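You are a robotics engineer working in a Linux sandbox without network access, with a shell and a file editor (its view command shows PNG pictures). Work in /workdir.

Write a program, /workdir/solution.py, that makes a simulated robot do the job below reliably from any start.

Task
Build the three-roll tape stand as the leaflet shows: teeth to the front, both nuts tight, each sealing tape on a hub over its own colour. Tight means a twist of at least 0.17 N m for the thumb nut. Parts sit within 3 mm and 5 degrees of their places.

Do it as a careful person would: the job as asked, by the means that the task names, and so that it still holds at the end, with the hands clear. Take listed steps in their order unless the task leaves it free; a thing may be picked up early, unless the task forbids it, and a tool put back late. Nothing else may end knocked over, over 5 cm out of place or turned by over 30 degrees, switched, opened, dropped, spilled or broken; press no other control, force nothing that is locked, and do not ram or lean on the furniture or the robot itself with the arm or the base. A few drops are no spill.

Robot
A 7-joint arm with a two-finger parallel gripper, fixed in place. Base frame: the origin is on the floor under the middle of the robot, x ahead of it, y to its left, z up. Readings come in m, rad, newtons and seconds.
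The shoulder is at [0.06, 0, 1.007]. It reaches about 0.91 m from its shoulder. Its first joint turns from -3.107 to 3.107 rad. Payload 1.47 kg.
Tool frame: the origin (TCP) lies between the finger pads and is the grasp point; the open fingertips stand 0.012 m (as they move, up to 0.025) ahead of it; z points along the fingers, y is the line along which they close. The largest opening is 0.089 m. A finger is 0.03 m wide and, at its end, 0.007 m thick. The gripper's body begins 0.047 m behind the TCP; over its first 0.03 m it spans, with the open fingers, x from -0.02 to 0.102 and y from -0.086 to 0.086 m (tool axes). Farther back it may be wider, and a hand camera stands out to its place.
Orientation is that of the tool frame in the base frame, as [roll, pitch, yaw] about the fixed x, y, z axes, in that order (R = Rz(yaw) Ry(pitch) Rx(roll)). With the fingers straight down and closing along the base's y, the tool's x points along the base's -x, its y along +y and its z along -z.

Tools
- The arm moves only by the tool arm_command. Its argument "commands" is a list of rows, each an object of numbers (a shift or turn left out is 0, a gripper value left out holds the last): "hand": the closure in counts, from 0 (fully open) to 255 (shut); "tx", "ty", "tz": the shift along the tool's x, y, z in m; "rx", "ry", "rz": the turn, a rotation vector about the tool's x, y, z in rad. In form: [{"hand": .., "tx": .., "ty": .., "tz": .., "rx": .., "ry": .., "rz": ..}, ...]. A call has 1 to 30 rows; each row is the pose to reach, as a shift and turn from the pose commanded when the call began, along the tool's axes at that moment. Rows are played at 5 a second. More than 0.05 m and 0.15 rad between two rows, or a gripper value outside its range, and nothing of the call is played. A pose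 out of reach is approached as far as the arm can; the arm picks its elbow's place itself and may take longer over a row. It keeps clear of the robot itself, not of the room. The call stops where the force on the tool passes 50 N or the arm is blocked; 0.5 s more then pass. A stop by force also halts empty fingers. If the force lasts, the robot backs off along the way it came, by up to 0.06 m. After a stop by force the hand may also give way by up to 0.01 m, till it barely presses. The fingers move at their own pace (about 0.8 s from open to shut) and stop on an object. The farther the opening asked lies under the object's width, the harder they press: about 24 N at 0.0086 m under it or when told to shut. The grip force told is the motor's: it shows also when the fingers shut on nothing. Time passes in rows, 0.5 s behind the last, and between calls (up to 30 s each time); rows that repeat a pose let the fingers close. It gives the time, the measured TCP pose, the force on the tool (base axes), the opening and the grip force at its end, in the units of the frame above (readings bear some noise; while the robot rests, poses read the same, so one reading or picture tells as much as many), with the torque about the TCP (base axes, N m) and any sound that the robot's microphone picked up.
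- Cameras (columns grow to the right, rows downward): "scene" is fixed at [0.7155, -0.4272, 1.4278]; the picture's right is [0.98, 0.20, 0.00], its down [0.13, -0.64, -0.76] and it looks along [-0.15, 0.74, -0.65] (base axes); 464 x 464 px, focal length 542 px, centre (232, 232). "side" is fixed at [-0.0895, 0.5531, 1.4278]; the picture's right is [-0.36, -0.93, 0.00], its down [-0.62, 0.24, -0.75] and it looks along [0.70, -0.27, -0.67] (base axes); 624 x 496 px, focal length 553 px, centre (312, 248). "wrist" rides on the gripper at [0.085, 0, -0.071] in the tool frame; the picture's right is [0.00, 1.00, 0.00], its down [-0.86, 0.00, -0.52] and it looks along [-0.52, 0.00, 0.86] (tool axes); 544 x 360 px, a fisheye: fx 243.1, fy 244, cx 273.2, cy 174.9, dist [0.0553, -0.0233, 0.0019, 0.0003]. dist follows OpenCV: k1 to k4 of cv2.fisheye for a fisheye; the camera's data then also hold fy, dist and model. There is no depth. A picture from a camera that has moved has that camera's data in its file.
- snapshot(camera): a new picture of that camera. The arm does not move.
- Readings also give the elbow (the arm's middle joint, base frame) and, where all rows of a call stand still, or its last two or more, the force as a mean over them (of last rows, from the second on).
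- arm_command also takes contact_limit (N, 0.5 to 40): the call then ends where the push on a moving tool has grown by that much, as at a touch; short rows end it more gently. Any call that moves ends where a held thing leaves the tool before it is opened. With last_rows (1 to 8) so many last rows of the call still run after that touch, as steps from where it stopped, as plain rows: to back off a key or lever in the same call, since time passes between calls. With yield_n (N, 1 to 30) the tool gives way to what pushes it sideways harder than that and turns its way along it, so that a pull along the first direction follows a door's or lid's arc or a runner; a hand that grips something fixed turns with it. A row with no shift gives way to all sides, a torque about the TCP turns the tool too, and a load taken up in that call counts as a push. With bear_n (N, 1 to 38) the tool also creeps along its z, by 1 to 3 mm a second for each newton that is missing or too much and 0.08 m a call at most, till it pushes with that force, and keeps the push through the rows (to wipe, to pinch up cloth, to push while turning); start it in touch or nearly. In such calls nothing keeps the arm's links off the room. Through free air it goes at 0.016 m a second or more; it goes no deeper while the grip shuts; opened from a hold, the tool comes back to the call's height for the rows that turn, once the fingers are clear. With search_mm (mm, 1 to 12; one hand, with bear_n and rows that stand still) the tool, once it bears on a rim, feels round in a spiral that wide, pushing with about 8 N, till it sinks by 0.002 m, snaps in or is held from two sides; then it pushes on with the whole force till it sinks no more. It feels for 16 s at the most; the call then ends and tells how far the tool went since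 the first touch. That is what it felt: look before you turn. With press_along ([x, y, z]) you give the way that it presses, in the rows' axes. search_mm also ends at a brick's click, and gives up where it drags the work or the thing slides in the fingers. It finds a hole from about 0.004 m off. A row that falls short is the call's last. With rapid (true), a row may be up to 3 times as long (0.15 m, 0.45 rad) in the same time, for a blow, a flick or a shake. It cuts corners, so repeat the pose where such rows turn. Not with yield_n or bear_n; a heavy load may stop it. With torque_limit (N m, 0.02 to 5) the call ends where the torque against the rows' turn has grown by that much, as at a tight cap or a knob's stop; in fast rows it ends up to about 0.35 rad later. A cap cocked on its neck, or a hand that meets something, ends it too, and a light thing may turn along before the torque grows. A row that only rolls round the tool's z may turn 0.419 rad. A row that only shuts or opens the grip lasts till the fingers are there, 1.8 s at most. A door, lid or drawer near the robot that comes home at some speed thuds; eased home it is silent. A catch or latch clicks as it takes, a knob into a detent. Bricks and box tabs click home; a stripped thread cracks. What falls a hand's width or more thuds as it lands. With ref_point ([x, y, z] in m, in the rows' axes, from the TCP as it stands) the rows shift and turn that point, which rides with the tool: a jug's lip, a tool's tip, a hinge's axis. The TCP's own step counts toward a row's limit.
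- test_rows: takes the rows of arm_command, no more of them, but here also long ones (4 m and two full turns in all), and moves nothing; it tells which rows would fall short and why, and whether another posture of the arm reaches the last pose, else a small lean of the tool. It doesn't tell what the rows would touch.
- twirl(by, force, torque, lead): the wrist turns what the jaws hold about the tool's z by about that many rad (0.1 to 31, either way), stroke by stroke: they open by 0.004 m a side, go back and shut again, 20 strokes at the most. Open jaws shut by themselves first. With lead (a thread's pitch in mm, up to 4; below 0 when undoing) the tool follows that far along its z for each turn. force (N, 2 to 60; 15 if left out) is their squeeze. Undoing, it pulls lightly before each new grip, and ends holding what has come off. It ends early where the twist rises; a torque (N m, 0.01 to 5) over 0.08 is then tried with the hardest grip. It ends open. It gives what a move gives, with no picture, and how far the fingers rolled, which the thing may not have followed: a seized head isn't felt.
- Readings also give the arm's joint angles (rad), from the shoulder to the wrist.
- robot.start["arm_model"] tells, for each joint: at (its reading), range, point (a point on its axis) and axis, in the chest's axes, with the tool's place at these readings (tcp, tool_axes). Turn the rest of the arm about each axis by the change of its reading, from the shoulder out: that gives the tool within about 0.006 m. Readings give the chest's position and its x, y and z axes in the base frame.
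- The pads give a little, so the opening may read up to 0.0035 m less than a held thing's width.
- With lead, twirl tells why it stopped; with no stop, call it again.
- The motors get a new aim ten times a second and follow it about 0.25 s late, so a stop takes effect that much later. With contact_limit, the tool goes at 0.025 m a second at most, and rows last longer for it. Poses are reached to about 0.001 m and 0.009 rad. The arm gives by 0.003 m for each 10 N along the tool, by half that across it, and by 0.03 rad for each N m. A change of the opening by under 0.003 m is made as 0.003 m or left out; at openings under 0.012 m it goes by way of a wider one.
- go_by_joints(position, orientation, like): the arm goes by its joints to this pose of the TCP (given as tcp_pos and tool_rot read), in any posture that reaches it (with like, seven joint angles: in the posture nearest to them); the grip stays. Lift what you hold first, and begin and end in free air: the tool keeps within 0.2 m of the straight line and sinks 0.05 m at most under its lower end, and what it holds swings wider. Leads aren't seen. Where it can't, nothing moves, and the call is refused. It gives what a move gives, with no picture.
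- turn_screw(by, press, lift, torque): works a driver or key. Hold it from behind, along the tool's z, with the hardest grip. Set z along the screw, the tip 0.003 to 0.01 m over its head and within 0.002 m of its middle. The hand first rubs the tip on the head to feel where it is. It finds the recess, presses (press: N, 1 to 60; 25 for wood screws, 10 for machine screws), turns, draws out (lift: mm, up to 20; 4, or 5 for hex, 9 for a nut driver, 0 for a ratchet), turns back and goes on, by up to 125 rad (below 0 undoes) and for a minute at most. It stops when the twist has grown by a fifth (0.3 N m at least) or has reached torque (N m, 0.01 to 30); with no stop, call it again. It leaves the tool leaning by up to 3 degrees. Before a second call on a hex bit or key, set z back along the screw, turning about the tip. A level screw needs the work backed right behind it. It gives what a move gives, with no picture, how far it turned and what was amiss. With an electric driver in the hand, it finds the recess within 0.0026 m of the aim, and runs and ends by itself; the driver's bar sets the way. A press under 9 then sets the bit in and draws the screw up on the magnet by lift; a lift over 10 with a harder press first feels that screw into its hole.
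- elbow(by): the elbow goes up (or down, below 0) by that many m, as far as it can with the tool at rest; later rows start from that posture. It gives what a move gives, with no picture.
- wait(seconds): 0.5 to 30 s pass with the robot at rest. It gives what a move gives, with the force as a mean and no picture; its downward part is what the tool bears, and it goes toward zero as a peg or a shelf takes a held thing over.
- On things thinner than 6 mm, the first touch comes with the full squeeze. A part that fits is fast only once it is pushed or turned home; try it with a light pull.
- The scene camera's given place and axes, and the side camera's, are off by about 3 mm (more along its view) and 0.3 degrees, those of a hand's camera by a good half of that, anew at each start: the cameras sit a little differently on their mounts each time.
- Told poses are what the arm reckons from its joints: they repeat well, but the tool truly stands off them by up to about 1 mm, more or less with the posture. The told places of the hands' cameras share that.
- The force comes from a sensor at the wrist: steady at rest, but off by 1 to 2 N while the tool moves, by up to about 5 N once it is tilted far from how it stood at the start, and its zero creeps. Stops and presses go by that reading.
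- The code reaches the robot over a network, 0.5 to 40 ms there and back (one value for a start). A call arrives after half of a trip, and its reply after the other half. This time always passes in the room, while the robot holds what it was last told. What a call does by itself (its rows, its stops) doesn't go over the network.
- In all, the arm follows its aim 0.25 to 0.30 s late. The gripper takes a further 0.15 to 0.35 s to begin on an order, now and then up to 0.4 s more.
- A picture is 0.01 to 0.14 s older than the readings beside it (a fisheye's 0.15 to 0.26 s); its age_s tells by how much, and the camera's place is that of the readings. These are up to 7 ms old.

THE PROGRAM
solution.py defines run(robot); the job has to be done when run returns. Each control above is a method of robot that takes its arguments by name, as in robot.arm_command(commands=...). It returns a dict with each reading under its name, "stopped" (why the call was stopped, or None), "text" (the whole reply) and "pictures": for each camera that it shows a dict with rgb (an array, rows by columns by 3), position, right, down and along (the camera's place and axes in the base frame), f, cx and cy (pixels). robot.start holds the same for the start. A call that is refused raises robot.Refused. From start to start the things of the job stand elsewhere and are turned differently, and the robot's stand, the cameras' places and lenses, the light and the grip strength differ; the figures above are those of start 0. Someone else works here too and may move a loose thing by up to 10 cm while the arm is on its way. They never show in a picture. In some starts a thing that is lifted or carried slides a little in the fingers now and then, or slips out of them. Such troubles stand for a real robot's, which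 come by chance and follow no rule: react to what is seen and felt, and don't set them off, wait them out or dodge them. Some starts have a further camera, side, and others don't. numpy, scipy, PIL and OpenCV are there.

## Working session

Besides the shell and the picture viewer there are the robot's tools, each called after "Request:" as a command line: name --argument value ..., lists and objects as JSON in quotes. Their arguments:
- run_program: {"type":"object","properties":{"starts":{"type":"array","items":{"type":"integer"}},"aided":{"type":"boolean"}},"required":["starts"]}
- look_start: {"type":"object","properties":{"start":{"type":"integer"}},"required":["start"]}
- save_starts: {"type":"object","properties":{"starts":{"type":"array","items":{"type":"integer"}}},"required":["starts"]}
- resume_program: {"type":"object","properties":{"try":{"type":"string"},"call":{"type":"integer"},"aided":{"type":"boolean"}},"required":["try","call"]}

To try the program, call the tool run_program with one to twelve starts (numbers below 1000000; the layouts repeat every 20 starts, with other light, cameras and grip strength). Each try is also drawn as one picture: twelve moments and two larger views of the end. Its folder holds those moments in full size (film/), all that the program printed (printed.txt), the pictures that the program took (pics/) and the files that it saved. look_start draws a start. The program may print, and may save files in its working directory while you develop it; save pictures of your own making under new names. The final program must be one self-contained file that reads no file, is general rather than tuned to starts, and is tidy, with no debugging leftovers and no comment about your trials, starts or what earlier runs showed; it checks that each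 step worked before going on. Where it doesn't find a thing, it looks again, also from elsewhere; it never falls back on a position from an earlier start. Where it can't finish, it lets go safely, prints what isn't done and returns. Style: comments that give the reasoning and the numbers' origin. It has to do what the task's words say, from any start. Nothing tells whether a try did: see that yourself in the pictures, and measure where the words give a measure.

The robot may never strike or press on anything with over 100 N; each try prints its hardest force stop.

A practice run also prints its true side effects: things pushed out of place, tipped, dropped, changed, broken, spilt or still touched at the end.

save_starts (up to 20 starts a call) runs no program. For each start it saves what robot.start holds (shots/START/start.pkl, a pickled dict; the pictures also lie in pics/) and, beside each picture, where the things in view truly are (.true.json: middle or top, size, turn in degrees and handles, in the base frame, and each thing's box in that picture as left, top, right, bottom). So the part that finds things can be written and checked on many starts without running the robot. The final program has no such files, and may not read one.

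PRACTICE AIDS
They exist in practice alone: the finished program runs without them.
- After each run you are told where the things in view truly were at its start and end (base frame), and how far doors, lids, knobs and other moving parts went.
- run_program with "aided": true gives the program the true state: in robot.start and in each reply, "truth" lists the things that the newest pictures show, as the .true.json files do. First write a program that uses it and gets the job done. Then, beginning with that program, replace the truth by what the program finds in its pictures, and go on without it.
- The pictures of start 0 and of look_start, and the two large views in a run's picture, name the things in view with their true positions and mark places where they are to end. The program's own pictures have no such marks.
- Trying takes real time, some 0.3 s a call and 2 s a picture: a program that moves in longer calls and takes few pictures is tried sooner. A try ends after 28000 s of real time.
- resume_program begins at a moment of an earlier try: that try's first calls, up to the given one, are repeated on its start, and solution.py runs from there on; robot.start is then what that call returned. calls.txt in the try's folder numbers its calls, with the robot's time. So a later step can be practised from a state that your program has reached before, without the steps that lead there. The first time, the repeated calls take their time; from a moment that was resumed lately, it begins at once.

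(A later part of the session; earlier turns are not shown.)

```bash
cd /workdir && cat src/f_grasps.py src/d_arm.py
```

```text
# ---------------------------------------------------------------- how each part is handled

Grasp = namedtuple("Grasp", "cost pose width opening")  # the tool's pose in the part's frame
Way = namedtuple("Way", "grasp start end")              # the part's poses as taken and as put

# fitting: grasps that serve at its seat. turning: any others, to lay it down in one of the `rests`.
# looks: heights over the seat, the first for the approach. fall: from how high it drops in by itself,
# or 0 if it has to be guided all the way. release: how far the fingers have room to open there.
Handling = namedtuple("Handling", "fitting turning rests looks fall release")


def pinch(cost, at, lean, width, inset, play=14):
    """Pads that take a thing `width` thick at the origin of `at`, closing along that frame's y.

    The camera's side faces its x and rises with `lean`. The origin lies `inset` mm inside the
    pads: from the side edge away from the camera (15 is the middle), and from their tip.
    """
    pose = at @ DOWN @ turn(Y, lean * DEG) @ shift(15 - inset[0], 0, inset[1] - tip_reach(width))
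    return Grasp(cost, pose, width, width + play)


def all_round(shape, at, width):
    """Grasps from every direction about one closing line; shallow ones cost more."""
    grasps = [pinch(1 - min(side, 30 - side, tip) / 12, at @ face, lean, width, (side, tip), 9)
              for face in ([SAME] if shape.round else [SAME, ABOUT]) for lean in range(0, 360, 15)
              for side, tip in ((15, 12), (8, 8), (22, 8), (15, 5), (3.5, 3.5), (26.5, 3.5))]
    return [grasp for grasp in grasps if separation(BODY, grasp.pose, shape, SAME) > 5]


def handlings():
    across = turn(Z, np.pi / 2)
    # A pad is 30 mm wide and so is a bay: between the plates, only the corner of a leaning pad has room.
    plate = [pinch(abs(lean) / 20, shift(0, 2, 42) @ across @ face, lean, 12, (15, 14))
             for face in (SAME, ABOUT) for lean in (0, 12, 24, 45, 58)]
    rod = [pinch(cost + abs(x) / 42, inv(TIPPED) @ shift(x), lean, 8, inset, 12) for x in BAYS
           for cost, lean, inset in ((0, 45, (7.5, 7.5)), (1.2, 45, (4.2, 4.2)), (1.4, 15, (7, 4.2)))]
    bar = [pinch(cost, shift(z=4) @ face, lean, 20, inset) for face in (SAME, ABOUT)
           for cost, lean, inset in ((0, 25, (11, 4.8)), (0.6, 0, (15, 2.5)), (1.5, 45, (2, 2)))]
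    nut = [pinch(0, SAME, 0, 24, (15, 4), 16)]
    # A hub is taken by its flange, since the barrel has to enter the tape's core.
    hub = [pinch(abs(lean - 30) / 30 + (12 - depth) / 8, shift(z=12.75), lean, 31,
                 (depth * np.sin(lean * DEG) + (1 if lean > 0 else 29), depth * np.cos(lean * DEG)))
           for lean in (30, 45, 60, -30) for depth in (12, 7)]
    # A roll turns by a right angle in the hand, which can lean 60 degrees one way and, for the
    # camera, 30 the other. The pads' corner that ends lowest goes 9 mm past the roll's axis.
    roll = [pinch((17 - height) / -10 + 1, shift(9, 0, height), 60, 58, (30, 0), 12) for height in (7, 10, 13, 16)]
    # A tape that stands on its rim in a tight place is taken by its faces, outside the hub's flange.
    faces = [pinch(1.5, inv(TIPPED) @ shift(z=29) @ across @ face, lean, 24, (15, tip), 9)
             for face in (SAME, ABOUT) for lean in (0, 25) for tip in (10, 6)]
    on_end = [ROLLED, inv(ROLLED)]
    # Where the desk keeps the hand from turning a part all the way, it is let go past its balance and falls on:
    # the bar from its side to flat or from its back to its side, the nut from its rim to upright or to its rim.
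    bar_rests = [SAME, *(turn(X, tilt * DEG) for tilt in (-44, 44, 122, 134))]
    nut_rests = [SAME, *(turn(Y, tilt * DEG) for tilt in (-15, -105))]
    return {
        PLATE: Handling(plate, all_round(PLATE, shift(0, 2, 30) @ across, 12)
                        + all_round(PLATE, shift(0, 9, 28) @ ROLLED @ turn(Y, np.pi / 2), 56),
                        [SAME, *on_end, TIPPED, inv(TIPPED)], (45, 14, 11), 0, 12),
        ROD: Handling(rod, [grasp for x in (-50, -25, 0, 25, 50) for grasp in
                            (pinch(abs(x) / 30 + (12 - tip) / 10, inv(TIPPED) @ shift(x), lean, 8, (15, tip))
                             for lean in (0, 25) for tip in (12, 5.5, 2))],
                      [TIPPED], (45, 28, 19), 12.5, 8),
        BAR: Handling(bar, all_round(BAR, shift(z=4), 20) + all_round(BAR, shift(0, 3, 4) @ ROLLED, 8),
                      bar_rests, (50, 25, 22), 0, 7),
        NUT: Handling(nut, all_round(NUT, SAME, 24), nut_rests, (40, 12, 9), 0, 10),
        HUB: Handling(hub, all_round(HUB, shift(z=-2), 24) + all_round(HUB, shift(z=12.75), 31),
                      [HUB.lies[1], SAME], (55, 38, 27), 17, 9),
        TAPE: Handling([], all_round(TAPE, SAME, 58) + faces, [SAME, TIPPED], (), 0, 10),
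        ROLL: Handling(roll, all_round(ROLL, SAME, 58) + faces, [SAME, TIPPED], (55, 40, 22), 16, 8),
    }


# ---------------------------------------------------------------- the arm

class Arm:
    """The robot's controls in mm, and a model of its joints to choose postures by."""

    def __init__(self, robot, clearance):
        self.robot, self.clearance = robot, clearance  # the latter tells how far points are from all things
        model = robot.start["arm_model"]
        chest = frame(1000 * np.array(robot.start["chest position"]), robot.start["chest axes"])
        self.at, self.limits = np.array(model["at"]), np.array(model["range"])
        self.limits[3, 0] = 0.2  # the robot keeps its elbow bent by 0.3 rad or so
        self.pivots = place(chest, 1000 * np.array(model["point"]))
        self.axes = unit(np.array(model["axis"])) @ chest[:3, :3].T
        self.modelled = chest @ frame(1000 * np.array(model["tcp"]), model["tool_axes"])
        self.shoulder = self.pivots[0]
        self.mount = np.eye(4)
        self.read(robot.start)

    def read(self, reply):
        self.pose = shift(*1000 * np.array(reply["tcp_pos"]))
        self.pose[:3, :3] = Rotation.from_euler("xyz", reply["tool_rot"]).as_matrix()
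        self.aim = self.pose
        self.width = 1000 * reply["width"]
        self.force, self.torque = np.array(reply["ft_force"]), np.array(reply["wrist_torque"])
        self.joints = np.array(reply["joint angles"])
        self.stopped = reply["stopped"]
        return reply

    def reckon(self, joints):
        """The tool's pose at these joint angles, how each joint shifts and turns it, and the joints' places."""
        pose, axes, pivots = np.eye(4), [], []
        for angle, pivot, axis in zip(joints - self.at, self.pivots, self.axes):
            axes.append(pose[:3, :3] @ axis)
            pivots.append(place(pose, pivot))
            pose = pose @ shift(*pivot) @ turn(axis, angle) @ shift(*-pivot)
        pose = pose @ self.modelled
        return pose, np.hstack([np.cross(axes, pose[:3, 3] - pivots), axes]).T, pivots

    def solve(self, goal, joints):
        """Joint angles near the given ones that reach the goal; the third, the elbow's swivel, stays."""
        scale = np.repeat((1 / 300, 1), 3)  # a turn counts as its sweep at a forearm's length
        for _ in range(25):
            pose, slopes, _ = self.reckon(joints)
            miss = (gap(pose, goal).reshape(2, 3) @ pose[:3, :3].T).ravel() * scale
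            if np.linalg.norm(miss) < 2e-3:
                return (joints + np.pi) % (2 * np.pi) - np.pi
            slopes = slopes * scale[:, None] * (1, 1, 0, 1, 1, 1, 1)
            step = slopes.T @ np.linalg.solve(slopes @ slopes.T + 1e-3 * np.eye(6), miss)
            joints = joints + step / max(1, abs(step).max() / 0.6)
        return None

    def strain(self, joints):
        """Grows near the joints' ends, as the elbow leaves its place on top, and as the wrist straightens."""
        if joints is None:
            return np.inf
        room = np.minimum(joints - self.limits[:, 0], self.limits[:, 1] - joints)
        if room.min() < 0.1:
            return np.inf
        return (12 * ((0.7 - room).clip(0) ** 2).sum() + joints[2] ** 2 + 0.1 * joints[4] ** 2
                + 6 * max(0.5 - abs(joints[5]), 0) ** 2)

    def posture(self, goal, then=(), near=False, bound=np.inf):
        """The easiest joint angles at the goal, from which the poses `then` follow; and their strain.

        With `near`, the way from the present angles counts as well. A strain over `bound` is of no interest.
        """
        azimuth = self.azimuth(goal)
        # The fingers and the wrist, 250 mm behind them, have to keep off the robot's own column.
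        if min(self.reach(pose @ shift(z=-back)) for pose in (goal, *then) for back in (0, 250)) < 190:
            return None, np.inf
        twists = (0, -1.5, 1.5) if goal[2, 2] > -0.8 else (0,)
        seeds = [np.array([azimuth - swivel / 2, 0.2, swivel, 1.3, twist, 1.0, azimuth - heading(goal)])
                 for swivel in (0, -0.5, 0.5, -1.0, 1.0) for twist in twists]
        best, least = None, bound
        for seed in seeds + near * [self.joints]:
            if seed[2] ** 2 > least:
                continue
            chain = [self.solve(goal, seed)]
            for pose in then:
                if chain[-1] is not None:
                    joints = self.solve(pose, chain[-1])
                    chain.append(joints if joints is None or abs(joints - chain[-1]).max() < 1.5 else None)
            strain = max(map(self.strain, chain))
            if strain < least:
                # The housing at the end of the forearm stands 70 to 90 mm off the sixth joint's middle.
                strain += max(100 - self.clearance([self.reckon(joints)[2][5] for joints in chain]), 0) ** 2 / 25
                strain += near * 0.05 * ((chain[0] - self.joints) ** 2).sum()
            if strain < least:
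                best, least = chain[0], strain
        return best, np.inf if best is None else least

    def azimuth(self, pose):
        return np.arctan2(*(pose[:3, 3] - self.shoulder)[1::-1])

    def reach(self, pose):
        return np.linalg.norm((pose[:3, 3] - self.shoulder)[:2])

    def stages(self, goal, end, count, aloft):
        """Poses and joint angles on the straight line to the goal, turned as the joints turn them."""
        origin = self.pose[:3, 3]
        for share in np.arange(1, count) / count:
            like = self.joints + share * (end - self.joints)
            swung = self.reckon(like)[0]
            for stage in map(aloft, (shift(*origin + share * (goal[:3, 3] - origin) - swung[:3, 3]) @ swung, swung)):
                joints = self.solve(stage, like)
                if self.strain(joints) < np.inf and abs(joints - like).max() < 0.8:  # else the wrist flips over
                    yield stage, joints
                    break
        yield goal, end

    def travel(self, goal, then, aloft):
        """Goes by the joints, in stages so short that the tool keeps near the straight line.

        `aloft` raises a pose clear of all things; the tool may sink 12 mm under that as it tilts.
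        """
        end, _ = self.posture(goal, then, near=True)
        if end is None:
            raise Trouble("a pose is out of reach")

        def true(first, second, share):
            pose = self.reckon(first[1] + share * (second[1] - first[1]))[0]
            on_line = first[0] + share * (second[0] - first[0])
            return (np.linalg.norm((pose - on_line)[:3, 3]) < 25 and (aloft(pose) - pose)[2, 3] < 12
                    and abs(second[1] - first[1]).max() < 3)  # so that a straight move turns the same way round

        for count in (1, 2, 3, 4, 6, 9):
            stages = [(self.pose, self.joints), *self.stages(goal, end, count, aloft)]
            if all(true(*pair, share) for pair in zip(stages, stages[1:]) for share in (0.25, 0.5, 0.75)):
                break
        for stage, joints in stages[1:]:
            if not self.swing(stage, joints):
                self.move(stage)
            if self.stopped:
                raise Trouble(f"the arm was stopped on its way: {self.stopped}")

    def swing(self, goal, joints):
        try:
            return self.read(self.robot.go_by_joints(
                position=(goal[:3, 3] / 1000).tolist(), like=joints.tolist(),
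                orientation=Rotation.from_matrix(goal[:3, :3]).as_euler("xyz").tolist()))
        except self.robot.Refused:
            return None

    def anchor(self):
        """Commands the pose that the tool truly has; after a push or a drag the two are up to 10 mm apart."""
        self.swing(self.pose, self.joints)

    def play(self, poses, opening=None, **options):
        """Plays one row for each pose."""
        rows = []
        for pose in poses:
            step = gap(self.aim, pose) / np.repeat((1000, 1), 3)
            rows.append(dict(zip(("tx", "ty", "tz", "rx", "ry", "rz"), step.round(4).tolist())))
            if opening is not None:
                rows[-1]["hand"] = round(np.clip(255 * (1 - opening / 89.5), 0, 255))
        reply = self.read(self.robot.arm_command(commands=rows, **options))
        # Rows count from the pose commanded, which the motors only meet to 1 mm and 0.009 rad.
        off = gap(poses[-1], self.pose)
        if not self.stopped and np.linalg.norm(off[:3]) < 1.5 and np.linalg.norm(off[3:]) < 0.012:
            self.aim = poses[-1]
        return reply

    def line(self, goal, pace):
        step = gap(self.aim, goal)
        n = int(max(np.linalg.norm(step[:3]) / pace, np.linalg.norm(step[3:]) / 0.1)) + 1
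        return [self.aim @ nudge(step * k / n) for k in range(1, n + 1)]

    def move(self, goal, pace=25.0, opening=None, within=6.0):
        """Goes straight to the goal, `pace` mm a row."""
        for _ in range(2):
            poses = self.line(goal, pace) + [goal]
            for first in range(0, len(poses), 30):
                self.play(poses[first:first + 30], opening)
                if self.stopped:
                    raise Trouble(f"the arm was stopped: {self.stopped}")
            if np.linalg.norm(gap(goal, self.pose)[:3]) < within:
                return
            self.anchor()
        raise Trouble("the arm fell short")

    def feel(self, goal, limit=4.0):
        """Goes slowly toward the goal till something pushes back. Returns the mm that were left.

        The force reads 1 to 2 N off while the tool moves, so only a touch that recurs counts.
        """
        left, zero, way = np.inf, self.force, unit(goal[:3, 3] - self.pose[:3, 3])
        for _ in range(5):
            self.play((self.line(goal, 3.0) + [goal])[:30], contact_limit=limit)
            before, left = left, np.linalg.norm(goal[:3, 3] - self.pose[:3, 3])
            if left < 1.5 or before - left < 1.5 or (zero - self.force) @ way > limit:
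                break
        return left

    def jaws(self, opening):
        self.play([self.aim], opening)

    def rest(self):
        """Waits half a second for fresh readings."""
        aim = self.aim
        self.read(self.robot.wait(seconds=0.5))
        self.aim = aim

    def look(self):
        self.rest()  # a picture is up to 0.26 s old
        return View(self.robot.snapshot(camera="wrist")["pictures"]["wrist"], self.pose, self.width, self.mount)
```

```bash
cd /workdir && sed -n 1,330p src/g_job.py
```

```text
# ---------------------------------------------------------------- picking and placing

DROP = 4  # from how high a part may be let fall onto the desk, where the pads would touch before it does


class Handler(Bench):
    def __init__(self, robot):
        super().__init__(robot)
        self.handling = handlings()
        self.grasp = None
        self.dice = np.random.default_rng(0)

    def room(self, tool, grasp, part):
        """How many mm the hand keeps from the desk and from all parts but this one."""
        hand = hand_shape(grasp.width, grasp.opening)
        room = hand.span(tool)[0] - self.desk
        for shape, pose in self.others(part):
            if room > -1:
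                room = min(room, separation(hand, tool, shape, pose))
        return room

    def roomy(self, part, poses, grasp, fall=0):
        """Those of the part's poses where the hand has room for this grasp, each with a cost for how tight it is."""
        for pose in poses:
            tool = pose @ grasp.pose
            # Leaning farther, the gripper's body lies on the desk. The closing line tilts most to let a part fall over.
            if tool[2, 2] < -np.cos(68 * DEG) and abs(tool[2, 1]) < np.sin((59 if fall else 46.5) * DEG):
                room = self.room(shift(z=fall) @ tool, grasp, part)
                if room > -1:  # the models are no finer than that
                    cost = max(10 - room, 0) / 20 + max(2 - room, 0) / 2 + 3 * abs(tool[2, 1])
                    yield cost + part.failures * self.dice.random(), pose  # not the same mistake again

    def easiest(self, part, poses, grasp, bound, fall=0):
        """Of the part's poses, the one where the grasp leaves the hand most room and the arm most ease."""
        best, least = None, bound
        for cost, pose in sorted(self.roomy(part, poses, grasp, fall), key=lambda entry: entry[0]):
            if cost < least:
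                tool = pose @ grasp.pose
                over = self.aloft(backed(tool, 65), part.shape.span(pose)[0] + 65)
                cost += self.arm.posture(over, [backed(tool, 65), tool], bound=least - cost)[1]
            if cost < least:
                best, least = pose, cost
        return best, least

    def handy(self, part, pose, grasps):
        """Whether one of the grasps could easily take the part after it was let go in this pose."""
        starts = [settled(part.shape, pose) @ alike for alike in part.shape.symmetries]
        return any(self.easiest(part, starts, grasp, 3.0)[0] is not None for grasp in grasps)

    def choose(self, part, grasps, ends, fall=0):
        """The best way to take the part where it lies and put it at one of the ends, or None."""
        starts = [part.pose @ alike for alike in part.shape.symmetries]
        best, least = None, 30.0
        for grasp in sorted(grasps, key=lambda grasp: grasp.cost):
            start, taking = self.easiest(part, starts, grasp, least - grasp.cost)
            if start is not None:
                end, putting = self.easiest(part, ends, grasp, least - grasp.cost - taking, fall)
                if end is not None:
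                    best, least = Way(grasp, start, end), grasp.cost + taking + putting
        return best

    def kit(self):
        """The outline round the base and the holders. What lies inside is sure to be desk."""
        things = [part for part in self.parts if part.shape in STANDING and part is not self.leaflet]
        return ConvexHull(np.vstack([place(part.pose, part.shape.corners)[:, :2] for part in things]))

    def places(self, part):
        """Lists of free poses to lay the part down in, the most useful attitude first."""
        if part.shape in (TAPE, ROLL):
            rails = [self.holder.pose @ pose for pose in RAIL_PLACES]
            yield [pose @ yaw @ flip for pose in rails if self.fits_in(part, shift(z=12) @ pose, 3)
                   for yaw in yaws(20) for flip in part.shape.flips]
        kit, spots = self.kit(), []
        for x, y in itertools.product(*map(np.arange, kit.min_bound, kit.max_bound, (20, 20))):
            reach = self.arm.reach(shift(x, y))
            if (kit.equations @ (x, y, 1)).max() < -30 and 300 < reach < 640:  # where the hand can lean any way
                room = self.clearance([(x, y, self.desk + 3)], part)
                if room > 10:
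                    spots.append((min(room, 80) - abs(reach - 450) / 10, shift(x, y, self.desk)))
        spots.sort(key=lambda entry: -entry[0])
        handling, cradle, onward = self.handling[part.shape], self.of(CRADLE)[0], []
        for rest in handling.rests:
            rest = shift(z=-part.shape.span(rest)[0]) @ rest
            poses = [cradle.pose @ BAR_PLACE @ yaw @ rest for yaw in yaws(180) if part.shape is BAR]
            chosen, poses = [], [pose for pose in poses if self.fits_in(part, pose, 8, cradle)]
            for _, at in spots:
                if len(chosen) < 3 and all(apart(at, other) > 50 for other in chosen):
                    free = [pose for pose in (at @ yaw @ rest for yaw in yaws(30)) if self.fits_in(part, pose, 8)]
                    chosen, poses = chosen + [at] * bool(free), poses + free
            # Best are those from which it can be fitted, then those from which it can be turned to an earlier rest.
            for grasps in (handling.fitting, onward):
                yield [pose for pose in poses if self.handy(part, pose, grasps)]
            yield poses
            onward += [grasp for grasp in handling.turning if any(self.roomy(part, poses, grasp, DROP))]

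    def tool_for(self, pose):
        return pose @ inv(self.grip)

    def holds(self):
        """Whether the part is still between the fingers; if not, it counts as lost."""
        self.arm.rest()
        if self.held and self.arm.width < 0.35 * self.grasp.width:  # on the 8 mm rod they may read 4.5 mm
            self.held.pose = self.arm.pose @ self.grip
            self.held.lost, self.held = True, None
        return self.held is not None

    def regrip(self, view):
        """Refits the held part, which may have slid down between the pads and turned a little."""
        if not self.holds():
            raise Trouble("a part slipped out of the fingers")
        part, held = self.held, view.tool @ self.grip
        axes = view.tool @ turn(Y, np.arctan2(-view.tool[2, 0], -view.tool[2, 2]))  # z is the way down
        fits = []
        for slid in (0, 3, 6, 9, 12, 15):
            spread = (1, 1, 2, 0.005, 0.04, 0.01) if slid else (0.5, 1, 0.5, 0.005, 0.01, 0.01)
            pose, support = refine([view], part.shape, shift(*slid * axes[:3, 2]) @ held, spread,
                                   reaches=(4, 4, 2.5, 1.5, 1.5), axes=axes)
            fits.append((support - (0.05 + 0.003 * slid if slid else 0), pose))  # a slide has to show clearly
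        merit, pose = max(fits, key=lambda fit: fit[0])
        part.pose = pose if merit > 0.2 else held
        self.grip = inv(view.tool) @ part.pose

    def pick(self, part, way):
        arm, grasp = self.arm, way.grasp
        part.pose = way.start
        part.failures += 1
        self.go(backed(part.pose @ grasp.pose, 65), [part.pose @ grasp.pose], grasp.opening)
        first = self.look()
        self.track(part, [first], 5)
        arm.move(backed(part.pose @ grasp.pose, 28))
        second = self.look()
        self.track(part, [second], 3)
        self.track(part, [first, second])
        part.lost = True  # until the fingers have it
        if arm.feel(part.pose @ grasp.pose, 6) > 4:
            raise Trouble(f"the fingers met something at the {part.shape.name}")
        arm.jaws(0)
        if not -5 < arm.width - grasp.width < 3:  # the pads give by up to 3.5 mm
            if arm.width < 2 and part.failures > 1:
                part.decoys.append(part.pose)
            arm.jaws(grasp.opening)
            raise Trouble(f"the fingers missed the {part.shape.name}")
        self.held, self.grasp, self.grip = part, grasp, inv(arm.pose) @ part.pose
        part.lost, part.failures, part.decoys = False, 0, []
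        arm.move(backed(arm.aim, 15), 5)
        self.rise()
        self.regrip(self.look())

    def carry(self, end, above):
        """Brings the held part over its end pose."""
        last, goal = self.tool_for(end), self.tool_for(shift(z=above) @ end)
        if self.held.shape is ROLL and self.grip[2, 2] < -0.3:
            # The hub is loose in the roll, but with upright fingers its flange stays on top however the wrist spins.
            upright = spot(goal) @ turn(Z, heading(goal)) @ DOWN
            if self.arm.posture(self.aloft(upright), [goal, last])[1] < 30:
                self.rise()
                self.arm.travel(self.aloft(upright), [goal, last], self.aloft)
                return self.arm.move(goal)
        self.go(goal, [last])

    def let_go(self):
        part, arm = self.held, self.arm
        part.pose, part.lost = arm.pose @ self.grip, True  # until it has been seen at rest
        arm.jaws(self.grasp.width + self.handling[part.shape].release)
        self.held = None
        arm.move(backed(arm.aim, 20), 10)
        arm.move(shift(z=30) @ arm.aim)

    def lay(self, end):
        self.carry(end, 25)
        self.regrip(self.look())
        self.arm.move(self.tool_for(shift(z=10) @ end), 10)
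        self.arm.feel(self.tool_for(shift(z=-2) @ end), 3)
        part = self.held
        self.let_go()
        part.pose = settled(part.shape, end)

    def shunt(self, part):
        """Lays the part down in the open, in an attitude from which it can be fitted or turned further."""
        for ends in self.places(part):
            way = ends and self.choose(part, self.handling[part.shape].turning, ends, DROP)
            if way:
                self.pick(part, way)
                self.lay(way.end)
                return True
        return False

    def exits(self, part):
        """Level ways along which the part could slide, as headings and lengths; the most freeing first."""
        shape, others, kit, ways = part.shape, self.others(part), self.kit(), []
        flat = levelled(shape, part.pose)
        flat = shift(z=self.desk - shape.span(flat)[0]) @ flat

        def gaps(pose):
            return np.array([separation(shape, pose, other, at) for other, at in others])

        def outside(pose):
            return (kit.equations @ (*place(pose, shape.corners.mean(0))[:2], 1)).max()

        least = gaps(part.pose).clip(max=0) - 2
        long = flat[:3, np.ptp(shape.corners, axis=0).argmax()]
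        for angle in np.arange(0, 360, 10) * DEG:
            yaw = turn(Z, np.arctan2(long[1], long[0]) + angle)
            step = SAME
            for length in range(20, 181, 20):
                steps = (shift(*place(yaw, (20, aside, 0))) @ step for aside in (0, -3, 3))  # what it grazes guides it
                step = next((step for step in steps if (gaps(step @ part.pose) > least).all()), None)
                # The desk may end 35 mm outside the kit, so a part is never pushed farther out than 30.
                if step is None or outside(step @ flat) > max(outside(flat), 30):
                    break
                astray = max(outside(step @ flat) - 10, 0) + max(self.arm.reach(step @ flat) - 660, 0)
                askew = np.sin(2 * angle) ** 2  # pushed at a corner, it only swings aside
                cost = length / 10 + astray / 3 + 30 * askew - min(gaps(step @ flat).min(), 25)
                ways.append((cost + 10 * part.failures * self.dice.random(), yaw, length))
        return [way[1:] for way in sorted(ways, key=lambda way: way[0])]

    def stroke(self, part, yaw, length):
        """The tool's first and last pose to push the part along that way with shut fingertips, or None."""
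        hand, middle = hand_shape(0, 0), place(part.pose, part.shape.corners.mean(0))
        line = shift(*middle[:2], self.desk) @ yaw
        # The tips go just over the desk, a holder or the base; much over the part's middle they would ride over it.
        heights = [height for height in (3, 8, 17, 27, 40) if self.desk + height < middle[2] + 4]
        # Their flat side steers best, their edge fits into more gaps, and a leaning hand reaches farther.
        holds = [(0, 90), (0, 270), (0, 0), (0, 180), (30, 90), (30, 270), (30, 180)]
        for (lean, spin), height in itertools.product(holds, heights):
            tips = pinch(0, shift(z=height) @ turn(Z, spin * DEG), lean, 0, (15 - lean / 2, 0), 0)
            tools = {x: line @ shift(x) @ tips.pose for x in range(-140, 201, 5)}
            touch = next((x for x in range(-130, 1, 5) if separation(hand, tools[x], part.shape, part.pose) < -1), None)
            if touch is not None:
                first, last = tools[touch - 10], tools[touch + length]
                if (all(self.room(tools[x], tips, part) > 1 for x in range(touch - 10, touch + length + 1, 10))
                        and self.arm.posture(self.aloft(first), [first, last], bound=10)[1] < 10):
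                    return first, last
        return None

    def rake(self, part):
        """Pushes a part that no grasp can take out into the open."""
        arm = self.arm
        for yaw, length in self.exits(part)[:60]:
            stroke = self.stroke(part, yaw, length)
            if stroke:
                first, last = stroke
                self.go(shift(z=45) @ first, stroke, 0)
                part.lost, part.failures = True, part.failures + 1
                if arm.feel(first, 3) < 4:
                    pushed = max(length - arm.feel(last, 5), 0)
                    part.pose = shift(*pushed * yaw[:3, 0]) @ part.pose
                    arm.anchor()
                    arm.move(shift(*-4 * yaw[:3, 0]) @ arm.aim)
                arm.move(shift(z=45) @ arm.aim)
                return True
        return False

    def set_aside(self):
        """Lays down what the fingers hold, as it is held."""
        part = self.held
        grasp = self.grasp._replace(pose=inv(self.grip))
        for ends in self.places(part):
            end, _ = self.easiest(part, ends, grasp, 30.0, DROP)
            if end is not None:
                return self.lay(end)
        self.arm.feel(shift(z=self.desk - part.shape.span(self.arm.pose @ self.grip)[0]) @ self.arm.pose)
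        self.let_go()

    def offer(self, target, seat):
        """Lines the held part up over its seat by what the camera sees and lowers it. Tells if it got there."""
        arm, handling = self.arm, self.handling[self.held.shape]
        self.carry(target.pose @ seat, handling.looks[0])
        for height in handling.looks[1:]:
            view = self.look()
            self.regrip(view)
            self.track(target, [view], 2 if target is self.base else 4)
            arm.move(self.tool_for(shift(z=height) @ target.pose @ seat), 15)
        goal = self.tool_for(target.pose @ seat)
        arm.feel(shift(z=-1.5) @ goal)
        if not handling.fall and arm.pose[2, 3] - goal[2, 3] > 2 and self.holds():
            arm.play([arm.aim] * 3, bear_n=6, search_mm=3, press_along=(-arm.pose[2, :3]).tolist())
            arm.anchor()
        return arm.pose[2, 3] - goal[2, 3] < max(handling.fall, 2.5)

    def bring(self, parts, target, seats):
        """Takes one of the parts to one of the seats on the target or, if no grasp serves for that, a step nearer."""
        for group in ([part for part in parts if part.strayed], parts):
            for move in (lambda part: self.transfer(part, target, seats), self.shunt, self.rake):
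                if any(map(move, group)):
                    return
        for part in parts:
            part.lost = True  # a fresh look may show more room
        raise Trouble(f"the {parts[0].shape.name} can't be taken where it lies")

    def transfer(self, part, target, seats):
        handling = self.handling[part.shape]
        way = seats and self.choose(part, handling.fitting, [target.pose @ seat for seat in seats], handling.fall or 2)
        if not way:
            return False
        seat = inv(target.pose) @ way.end
        self.pick(part, way)
        # A part can turn unseen about the fingers' closing line, so later tries aim beside the seat, across that line.
        # For a roll the first of them goes to the left, away from where its flange catches on a plate.
        across = np.cross((seat @ way.grasp.pose)[:3, 1], Z)
        for aside in (0, 0, 1.7, -1.7, 3.4, -3.4):
            try:
                if self.offer(target, shift(*aside * across) @ seat):
                    break
            except Trouble:
                if not (target.lost and self.holds()):
                    raise
                self.find(target)
        else:
            for twin in self.of(part.shape):  # one of them may be in the seat already
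                twin.lost = twin is not part and twin not in self.riders(self.base)
            raise Trouble(f"the {part.shape.name} doesn't go in")
        self.let_go()
        self.confirm(part, target, seat)
        return True

    def confirm(self, part, target, seat):
        """Looks whether the part sits; unless it clearly does, it stays lost, to be looked at from all round."""
        view = self.look()
        part.pose = target.pose @ seat
        self.track(target, [view])
        part.pose = target.pose @ seat
        self.stays(part, [view])


# ---------------------------------------------------------------- the job

NUT_SEATS = [shift(x, STUD_Y, POST_TOP + 15) for x in (-STUD_X, STUD_X)]  # on the 8 mm bar
```

```bash
cd /workdir && sed -n 330,600p src/g_job.py; cat dev/t41.py; echo ------; cat dev/t42.py; echo -----; cat dev/sim.py
```

```text
NUT_SEATS = [shift(x, STUD_Y, POST_TOP + 15) for x in (-STUD_X, STUD_X)]  # on the 8 mm bar
THREAD = 5.3  # a nut slips down its stud till this far over its seat; the pitch is 0.8 mm
# The flange goes to the right, with the tape and flange together centred in the bay.
ROLL_SEATS = [shift(x - 0.75, AXLE_Y, AXLE_Z) @ TIPPED for x in BAYS]

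Step = namedtuple("Step", "name parts action")


class Job(Handler):
    def __init__(self, robot):
        super().__init__(robot)
        self.tapes = []      # from the left bay to the right
        self.inspected = False

    def match_colours(self, patches, views):
        """Pairs tapes and patches so that their hues agree best."""
        face = 22 * Shape.spokes(Z, 24) + 12 * Z
        tapes = self.of(TAPE)
        tints = {tape: unit(sum(view.tint(place(tape.pose, face)) for view in views)) for tape in tapes}
        self.tapes = max(itertools.permutations(tapes),
                         key=lambda order: sum(tints[tape] @ unit(patch) for tape, patch in zip(order, patches)))

    def draw_base(self):
        """Draws the base nearer if the wrist would have to go beyond 690 mm; it reaches 724."""
        arm, base = self.arm, self.base
        # The wrist is over the studs, and 135 mm to the right of a roll, for which the hand leans.
        spots = [(x, STUD_Y, 0) for x in (-STUD_X, STUD_X)] + [(SLOTS[0], 0, 0), (BAYS[2] + 135, AXLE_Y, 0)]

        def farthest(pose):
            return np.linalg.norm((place(pose, spots) - arm.shoulder)[:, :2], axis=1).max()

        if farthest(base.pose) < 690 or self.riders(base):
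            return False
        points = np.vstack([place(pose, shape.points) for shape, pose in self.others(base)])
        points[:, 2] = self.desk + 10

        def cost(step):
            pose = base.pose @ nudge(step)
            return (np.hypot(*step[:2]) + 100 * abs(step[5])
                    + 5 * max(35 - BASE.clearance(place(inv(pose), points)), 0))

        ticks = range(-120, 121, 15)
        steps = [(x, y, 0, 0, 0, yaw * DEG) for x in ticks for y in ticks for yaw in range(-45, 46, 15)]
        goal = base.pose @ nudge(min((step for step in steps if farthest(base.pose @ nudge(step)) < 680), key=cost))
        # The fingers go into the two middle slots and take the 29 mm between them.
        grasps = [pinch(lean / 20, shift(z=BASE_TOP) @ turn(Z, yaw * DEG), lean, 29, (15, 6 - lean / 4), 6)
                  for yaw in (90, -90) for lean in (0, 10)]
        way = self.choose(base, grasps, [goal])
        if not way:
            raise Trouble("the base is out of reach")
        grasp = way.grasp.pose
        self.go(shift(z=70) @ base.pose @ grasp, [base.pose @ grasp, goal @ grasp], 35)
        self.track(base, [self.look()], 5)
        arm.move(shift(z=15) @ base.pose @ grasp)
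        base.lost = True  # it twists in the fingers by several degrees, so it has to be found anew
        if arm.feel(base.pose @ grasp) > 3:
            raise Trouble("the fingers missed the base's slots")
        arm.jaws(0)
        try:
            # At 18 N the base is over the payload, so it slides on the desk; the arm lags under the drag.
            arm.move(goal @ grasp, 6, within=25)
        finally:
            arm.anchor()
            base.pose = arm.pose @ inv(grasp)
            base.pose = shift(*base.pose[:2, 3], self.desk) @ turn(Z, heading(base.pose))
            arm.jaws(35)
        arm.move(shift(z=70) @ arm.aim)
        return True

    def tighten(self, nut, seat):
        """Runs the nut down its thread, then turns on in steps till the wrist reads a clear excess of twist."""
        arm, base = self.arm, self.base

        def tool(yaw):
            # The fingertips stay just over the bar's blade, where they cover 5.5 mm of the seated nut.
            return spot(base.pose @ seat) @ turn(Z, yaw) @ pinch(0, shift(z=7), 0, 24, (15, 5.5)).pose

        outward = arm.azimuth(nut.pose)
        yaw = outward + min(np.arange(-180, 180, 30) * DEG,
                            key=lambda angle: arm.posture(tool(outward + angle))[1] + abs(angle) / 3)
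        self.go(shift(z=35) @ tool(yaw), [tool(yaw)], 36)
        view = self.look()
        self.track(base, [view])
        self.track(nut, [view])
        nut.lost = True
        if arm.feel(tool(yaw)) > 3:
            raise Trouble("the fingers met something at the thumb nut")
        for part in self.of(PLATE) + self.of(BAR):
            part.fast = True
        # Six turns seat the nut. The hand creeps up by as much as 1 mm a stroke, so it is set anew after each turn.
        for _ in range(12):
            arm.read(arm.robot.twirl(by=6.3, torque=0.2, lead=0.8))
            seated = "twist" in (arm.stopped or "")
            if arm.width < 30:
                arm.jaws(36)
            arm.anchor()
            arm.move(tool(heading(arm.pose)), 3)
            if seated:
                break
        twists = [0.0]
        if seated:
            zero = arm.torque[2]
            arm.jaws(0)
            # The twist grows by about 0.03 N m a step and reads to 0.02; it dips if the pads ride over a
            # corner of the nut, and they slip near 0.35.
            while len(twists) < 17 and min(twists[-2:]) < 0.24:
                arm.play([arm.aim @ turn(Z, 0.025 * k) for k in (1, 2, 3)])
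                twists.append(arm.torque[2] - zero)
        arm.jaws(34)
        arm.move(shift(z=45) @ arm.aim)
        nut.tight = max(twists) > 0.21  # the task's 0.17 N m and twice what the reading errs
        self.confirm(nut, base, seat)

    def fit_roll(self, tape, seat):
        """One move toward the tape's seat: onto the rails, then a hub into it, then both into the stand."""
        if tape.shape is ROLL:
            return self.bring([tape], self.base, [seat] if tape.pose[2, 2] > 0.9 else [])
        # Only on the rails, 25 mm high, has the hub's axle room under the tape.
        if abs(tape.pose[2, 2]) < 0.995 or abs(tape.pose[2, 3] - self.desk - 37) > 3:
            return self.bring([tape], self.holder, [])
        hubs = sorted(self.of(HUB), key=lambda hub: apart(hub.pose, tape.pose))
        lost = next((hub for hub in hubs if hub.lost), None)
        if lost:
            self.find_tape(tape)
            return tape.shape is TAPE and self.find(lost)
        tape.pose = spot(tape.pose)
        self.bring(hubs, tape, yaws(20))
        for hub in hubs:
            if not hub.lost and sits(HUB, hub.pose, tape.pose):
                self.parts.remove(hub)
                tape.shape = ROLL

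    def find_tape(self, tape):
        """Finds a tape and, if a hub is missing, sees whether that is in it."""
        last = tape.pose
        if tape.shape is ROLL:
            self.parts.append(Part(HUB, last, lost=True))
        tape.shape = TAPE
        views = self.find(tape)
        hub = next((hub for hub in reversed(self.of(HUB)) if hub.lost), None)

        def support(shape, pose):
            return refine(views, shape, pose, (0.5, 0.5, 0.5, 0.01, 0.01, 0.01), self.others(tape), (2.5, 1.5))[1]

        # A flange hides the core's edge and adds its own. On a level top it stands 8 mm proud.
        fits = [(max(support(roll_shape(proud), pose) for proud in (0, 4, 8)) + 0.02 * pose[:3, 2] @ last[:3, 2], pose)
                for pose in (tape.pose, tape.pose @ DOWN) if pose[2, 2] > -0.3]
        merit, pose = max(fits, key=lambda fit: fit[0])
        # The faces of a tape on its rim may not show; it keeps its hub till it is seen lying flat without one.
        if hub and merit + 0.1 * (pose[2, 2] < 0.5) > support(TAPE, tape.pose):
            self.parts.remove(hub)
            tape.shape, tape.pose = ROLL, spun(ROLL, pose)
        elif hub and apart(hub.pose, last) < 1:
            hub.pose = tape.pose

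    def inspect(self):
        """Looks the stand over from all round; what doesn't show where it should counts as lost."""
        views = self.circle(self.base.pose, 140)
        self.track(self.base, views)
        for part in self.riders(self.base):
            self.stays(part, views)
        self.inspected = True

    def sitting(self, shape, seat):
        return next((part for part in self.of(shape)
                     if not part.lost and sits(shape, part.pose, self.base.pose @ seat)), None)

    def on_stud(self, seat):
        """The nut on this seat's stud and its height over the seat. It may be on the thread, so it is never pulled."""
        for nut in self.of(NUT):
            x, y, height = place(inv(self.base.pose @ seat), nut.pose[:3, 3])
            if not nut.lost and np.hypot(x, y) < 6 and -5 < height < THREAD + 4:
                return nut, height
        return None, 0

    def progress(self):
        """The leaflet's steps that aren't done, in order; and the parts that are in their seats."""
        steps, seated = [], []

        def fit(shape, seats):
            free = [part for part in self.of(shape) if part not in seated]
            self.bring(free, self.base, seats)

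        rod_seats = [shift(0, ROD_Y, ROD_Z) @ yaw @ TIPPED for yaw in yaws(180)]
        for shape, seats in [*((PLATE, [shift(x, 0, SLOT_FLOOR)]) for x in SLOTS),
                             (ROD, rod_seats), (BAR, [shift(0, STUD_Y, POST_TOP)])]:
            seated.append(self.sitting(shape, seats[0]))
            if not seated[-1]:
                steps.append(Step(f"fitting a {shape.name}", self.of(shape), functools.partial(fit, shape, seats)))
        for seat in NUT_SEATS:
            nut, height = self.on_stud(seat)
            seated.append(nut)
            if not nut:
                seats = [shift(z=THREAD) @ seat @ yaw for yaw in yaws(30)]
                steps.append(Step("fitting a thumb nut", self.of(NUT), functools.partial(fit, NUT, seats)))
            elif not nut.tight or height > 2.5:
                steps.append(Step("tightening a thumb nut", [], functools.partial(self.tighten, nut, seat)))
        for tape, seat in zip(self.tapes, ROLL_SEATS):
            if tape is self.sitting(ROLL, seat):
                seated.append(tape)
            else:
                steps.append(Step("fitting a roll of tape", [tape], functools.partial(self.fit_roll, tape, seat)))
        return steps, seated

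    def advance(self):
        """Makes one move toward the finished stand. Returns False once there is none left."""
        if self.holds():
            self.set_aside()
        # A hub may be hidden under its tape, so it is searched for only once that is on the rails.
        lost = next((part for part in self.parts if part.lost and part.shape is not HUB), None)
        steps, seated = self.progress()
        if lost in self.tapes:
            self.find_tape(lost)
        elif lost:
            self.find(lost)
        elif steps:
            self.inspected = False
            litter = [part for part in self.riders(self.base) if part not in seated + steps[0].parts]
            # Only on the desk does a nut's height tell for sure which way up it lies.
            litter += [nut for nut in self.of(NUT) if nut not in seated and NUT.span(nut.pose)[0] > self.desk + 5]
            if not self.draw_base() and not any(map(self.shunt, litter)):
                steps[0].action()
        elif self.inspected:
            return False
        else:
            self.inspect()
        return True

    def build(self):
        self.match_colours(*self.survey())
        troubles = 0
        for _ in range(150):  # 18 moves if all goes well
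            try:
                if not self.advance():
                    return
            except (Trouble, self.arm.robot.Refused) as trouble:
                print(f"Trying again: {trouble}")
                troubles += 1
                if troubles > 25:
                    break


def run(robot):
    job = Job(robot)
    try:
        job.build()
    except (Trouble, robot.Refused) as trouble:
        print(f"Giving up: {trouble}")
    try:
        if job.holds():
            job.set_aside()
        job.rise()
    except (Trouble, robot.Refused) as trouble:
        print(f"The hand could not be cleared: {trouble}")
    left = [step.name for step in job.progress()[0]] if job.tapes else ["everything"]
    print("Not done: " + ", ".join(left) if left else "The tape stand is built.")
"""upright or upside down? both hypotheses for each look at a bar"""
from sim import *
import sys
FL=shift(0,2.2,11.2)@ABOUT@turn(X,-158*DEG)
def sparkle(V,p):
    out=[]
    for v in V:
        x=np.arange(-68,68,.5);P=place(p,np.c_[x,0*x-9.1,0*x+14.3]);ok=v.sees(P)
        if ok.sum()<80: continue
        u=v.project(P);d=unit(u[-1]-u[0]);n=d[::-1]*(1,-1)
        S=np.array([v.sample((u+k*n)[None])[0].mean(1) for k in (-1,0,1,)])
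        hp=abs(S-cv2.blur(S,(21,1)))/(cv2.blur(S,(21,1))+25)
        out.append(np.median(hp[:,ok],axis=1).max())
    return np.round(out,3)
for run in sys.argv[1:]:
    L=load(run);n=0
    for k,c in enumerate(L['spies']):
        if c['shape']!='tear bar' or 'found' not in c or c['radius']==300 or abs(c['found'][0][2,2])<.8 or c['found'][1]<.4: continue
        j,part,V,c=spy_case(L,k,int(run.split('start')[1]));p=c['found'][0];o=j.others(part);W=[v.without(o) for v in V]
        t=[t for d in [x[2] for x in L['calls'][:c['call']] if x[0]=='snapshot'][-3:] for t in d.get('truth',[]) if t['name']=='tear bar'][-1]
        R={True:[],False:[]}
        for q in (p,p@ABOUT,p@FL,p@FL@ABOUT,p@ABOUT@FL):
            q=refine(W,BAR,q,(4,4,4,.1,.1,.1),o)[0] if abs(p[2,0])>.05 else q
            q,s=refine(W,BAR,levelled(BAR,q) if abs(p[2,0])<.05 else q,(2,2,2,0,0,.05),o);R[q[2,2]>0].append((s,q))
        u,d=[max(R[b],key=lambda f:f[0]) for b in (True,False)]
        print(run[4:],k,'tilt',t['tilt'],'up %.2f low %.1f'%(u[0],BAR.span(u[1])[0]-j.desk),'down %.2f low %.1f'%(d[0],BAR.span(d[1])[0]-j.desk),sparkle(V,u[1]),flush=True)
        n+=1
        if n>2: break
------
from sim import *
import sys
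def sparkle(V,p):
    out=[]
    for v in V:
        x=np.arange(-68,68,.5);P=place(p,np.c_[x,0*x-9.1,0*x+14.3]);ok=v.sees(P)
        if ok.sum()<80: continue
        u=v.project(P);d=unit(u[-1]-u[0]);n=d[::-1]*(1,-1)
        S=np.array([v.sample((u+k*n)[None])[0].mean(1) for k in (-1,0,1,)])
        hp=abs(S-cv2.blur(S,(21,1)))/(cv2.blur(S,(21,1))+25)
        out.append(np.median(hp[:,ok],axis=1).max())
    return np.median(out)
R=[]
for f in sorted(glob.glob('/workdir/runs/0[23]*/log.pkl'))[int(sys.argv[1])::2]:
    if int(f.split('/')[-2][:3])<29: continue
    L=pickle.load(open(f,'rb'));F=[x for x in L['fits'] if x['shape']=='tear bar' and len(x['views'])==3]
    if not F: continue
    x=F[0];V=[getview(L,i,x['mount']) for i in x['views']]
    a,b=sparkle(V,x['after']),sparkle(V,x['after']@ABOUT)
    q=[refine(V,BAR,x['after']@l,(2,2,1,0,0,.02))[1] for l in BAR.lookalikes];R.append(round(float(q[0]-q[1]),2))
    if a<.04: print(f,x['views'],'%.3f %.3f'%(a,b),x['after'][:3,3].round(),x['after'][2,:3],np.round(q,2))
print(sorted(R))
-----
"""Rebuilds a Job from a logged state, without a robot."""
from show import *
import main as M
class Fake:
    class Refused(Exception): pass
    def __init__(s,start): s.start=start
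def job_from(L,state,start=0,call=None):
    st=pickle.load(open(f'/workdir/shots/{start%20}/start.pkl','rb'))
    j=Job(Fake(st))
    j.parts=[Part(SH[n] if n in SH else getattr(M,'LEAFLET'),p.copy(),l) for n,p,l in state['parts']]
    j.base=j.of(BASE)[0];j.leaflet=(j.of(LEAFLET)+[None])[0];j.holder=(j.of(HOLDER)+[None])[0];j.desk=state['desk'];j.arm.mount[:]=state['mount']
    c=[c for c in L['calls'][:call or state['call']] if 'tcp_pos' in c[2]][-1]
    j.arm.read(c[2])
    return j
def spy_case(L,k,start=0):
    c=L['spies'][k];j=job_from(L,c,start);part=j.parts[c['index']] if c['index'] is not None else Part(SH[c['shape']],c['pose'])
    part.pose=c['pose'];V=[getview(L,i,j.arm.mount) for i in c['views']]
    return j,part,V,c
```

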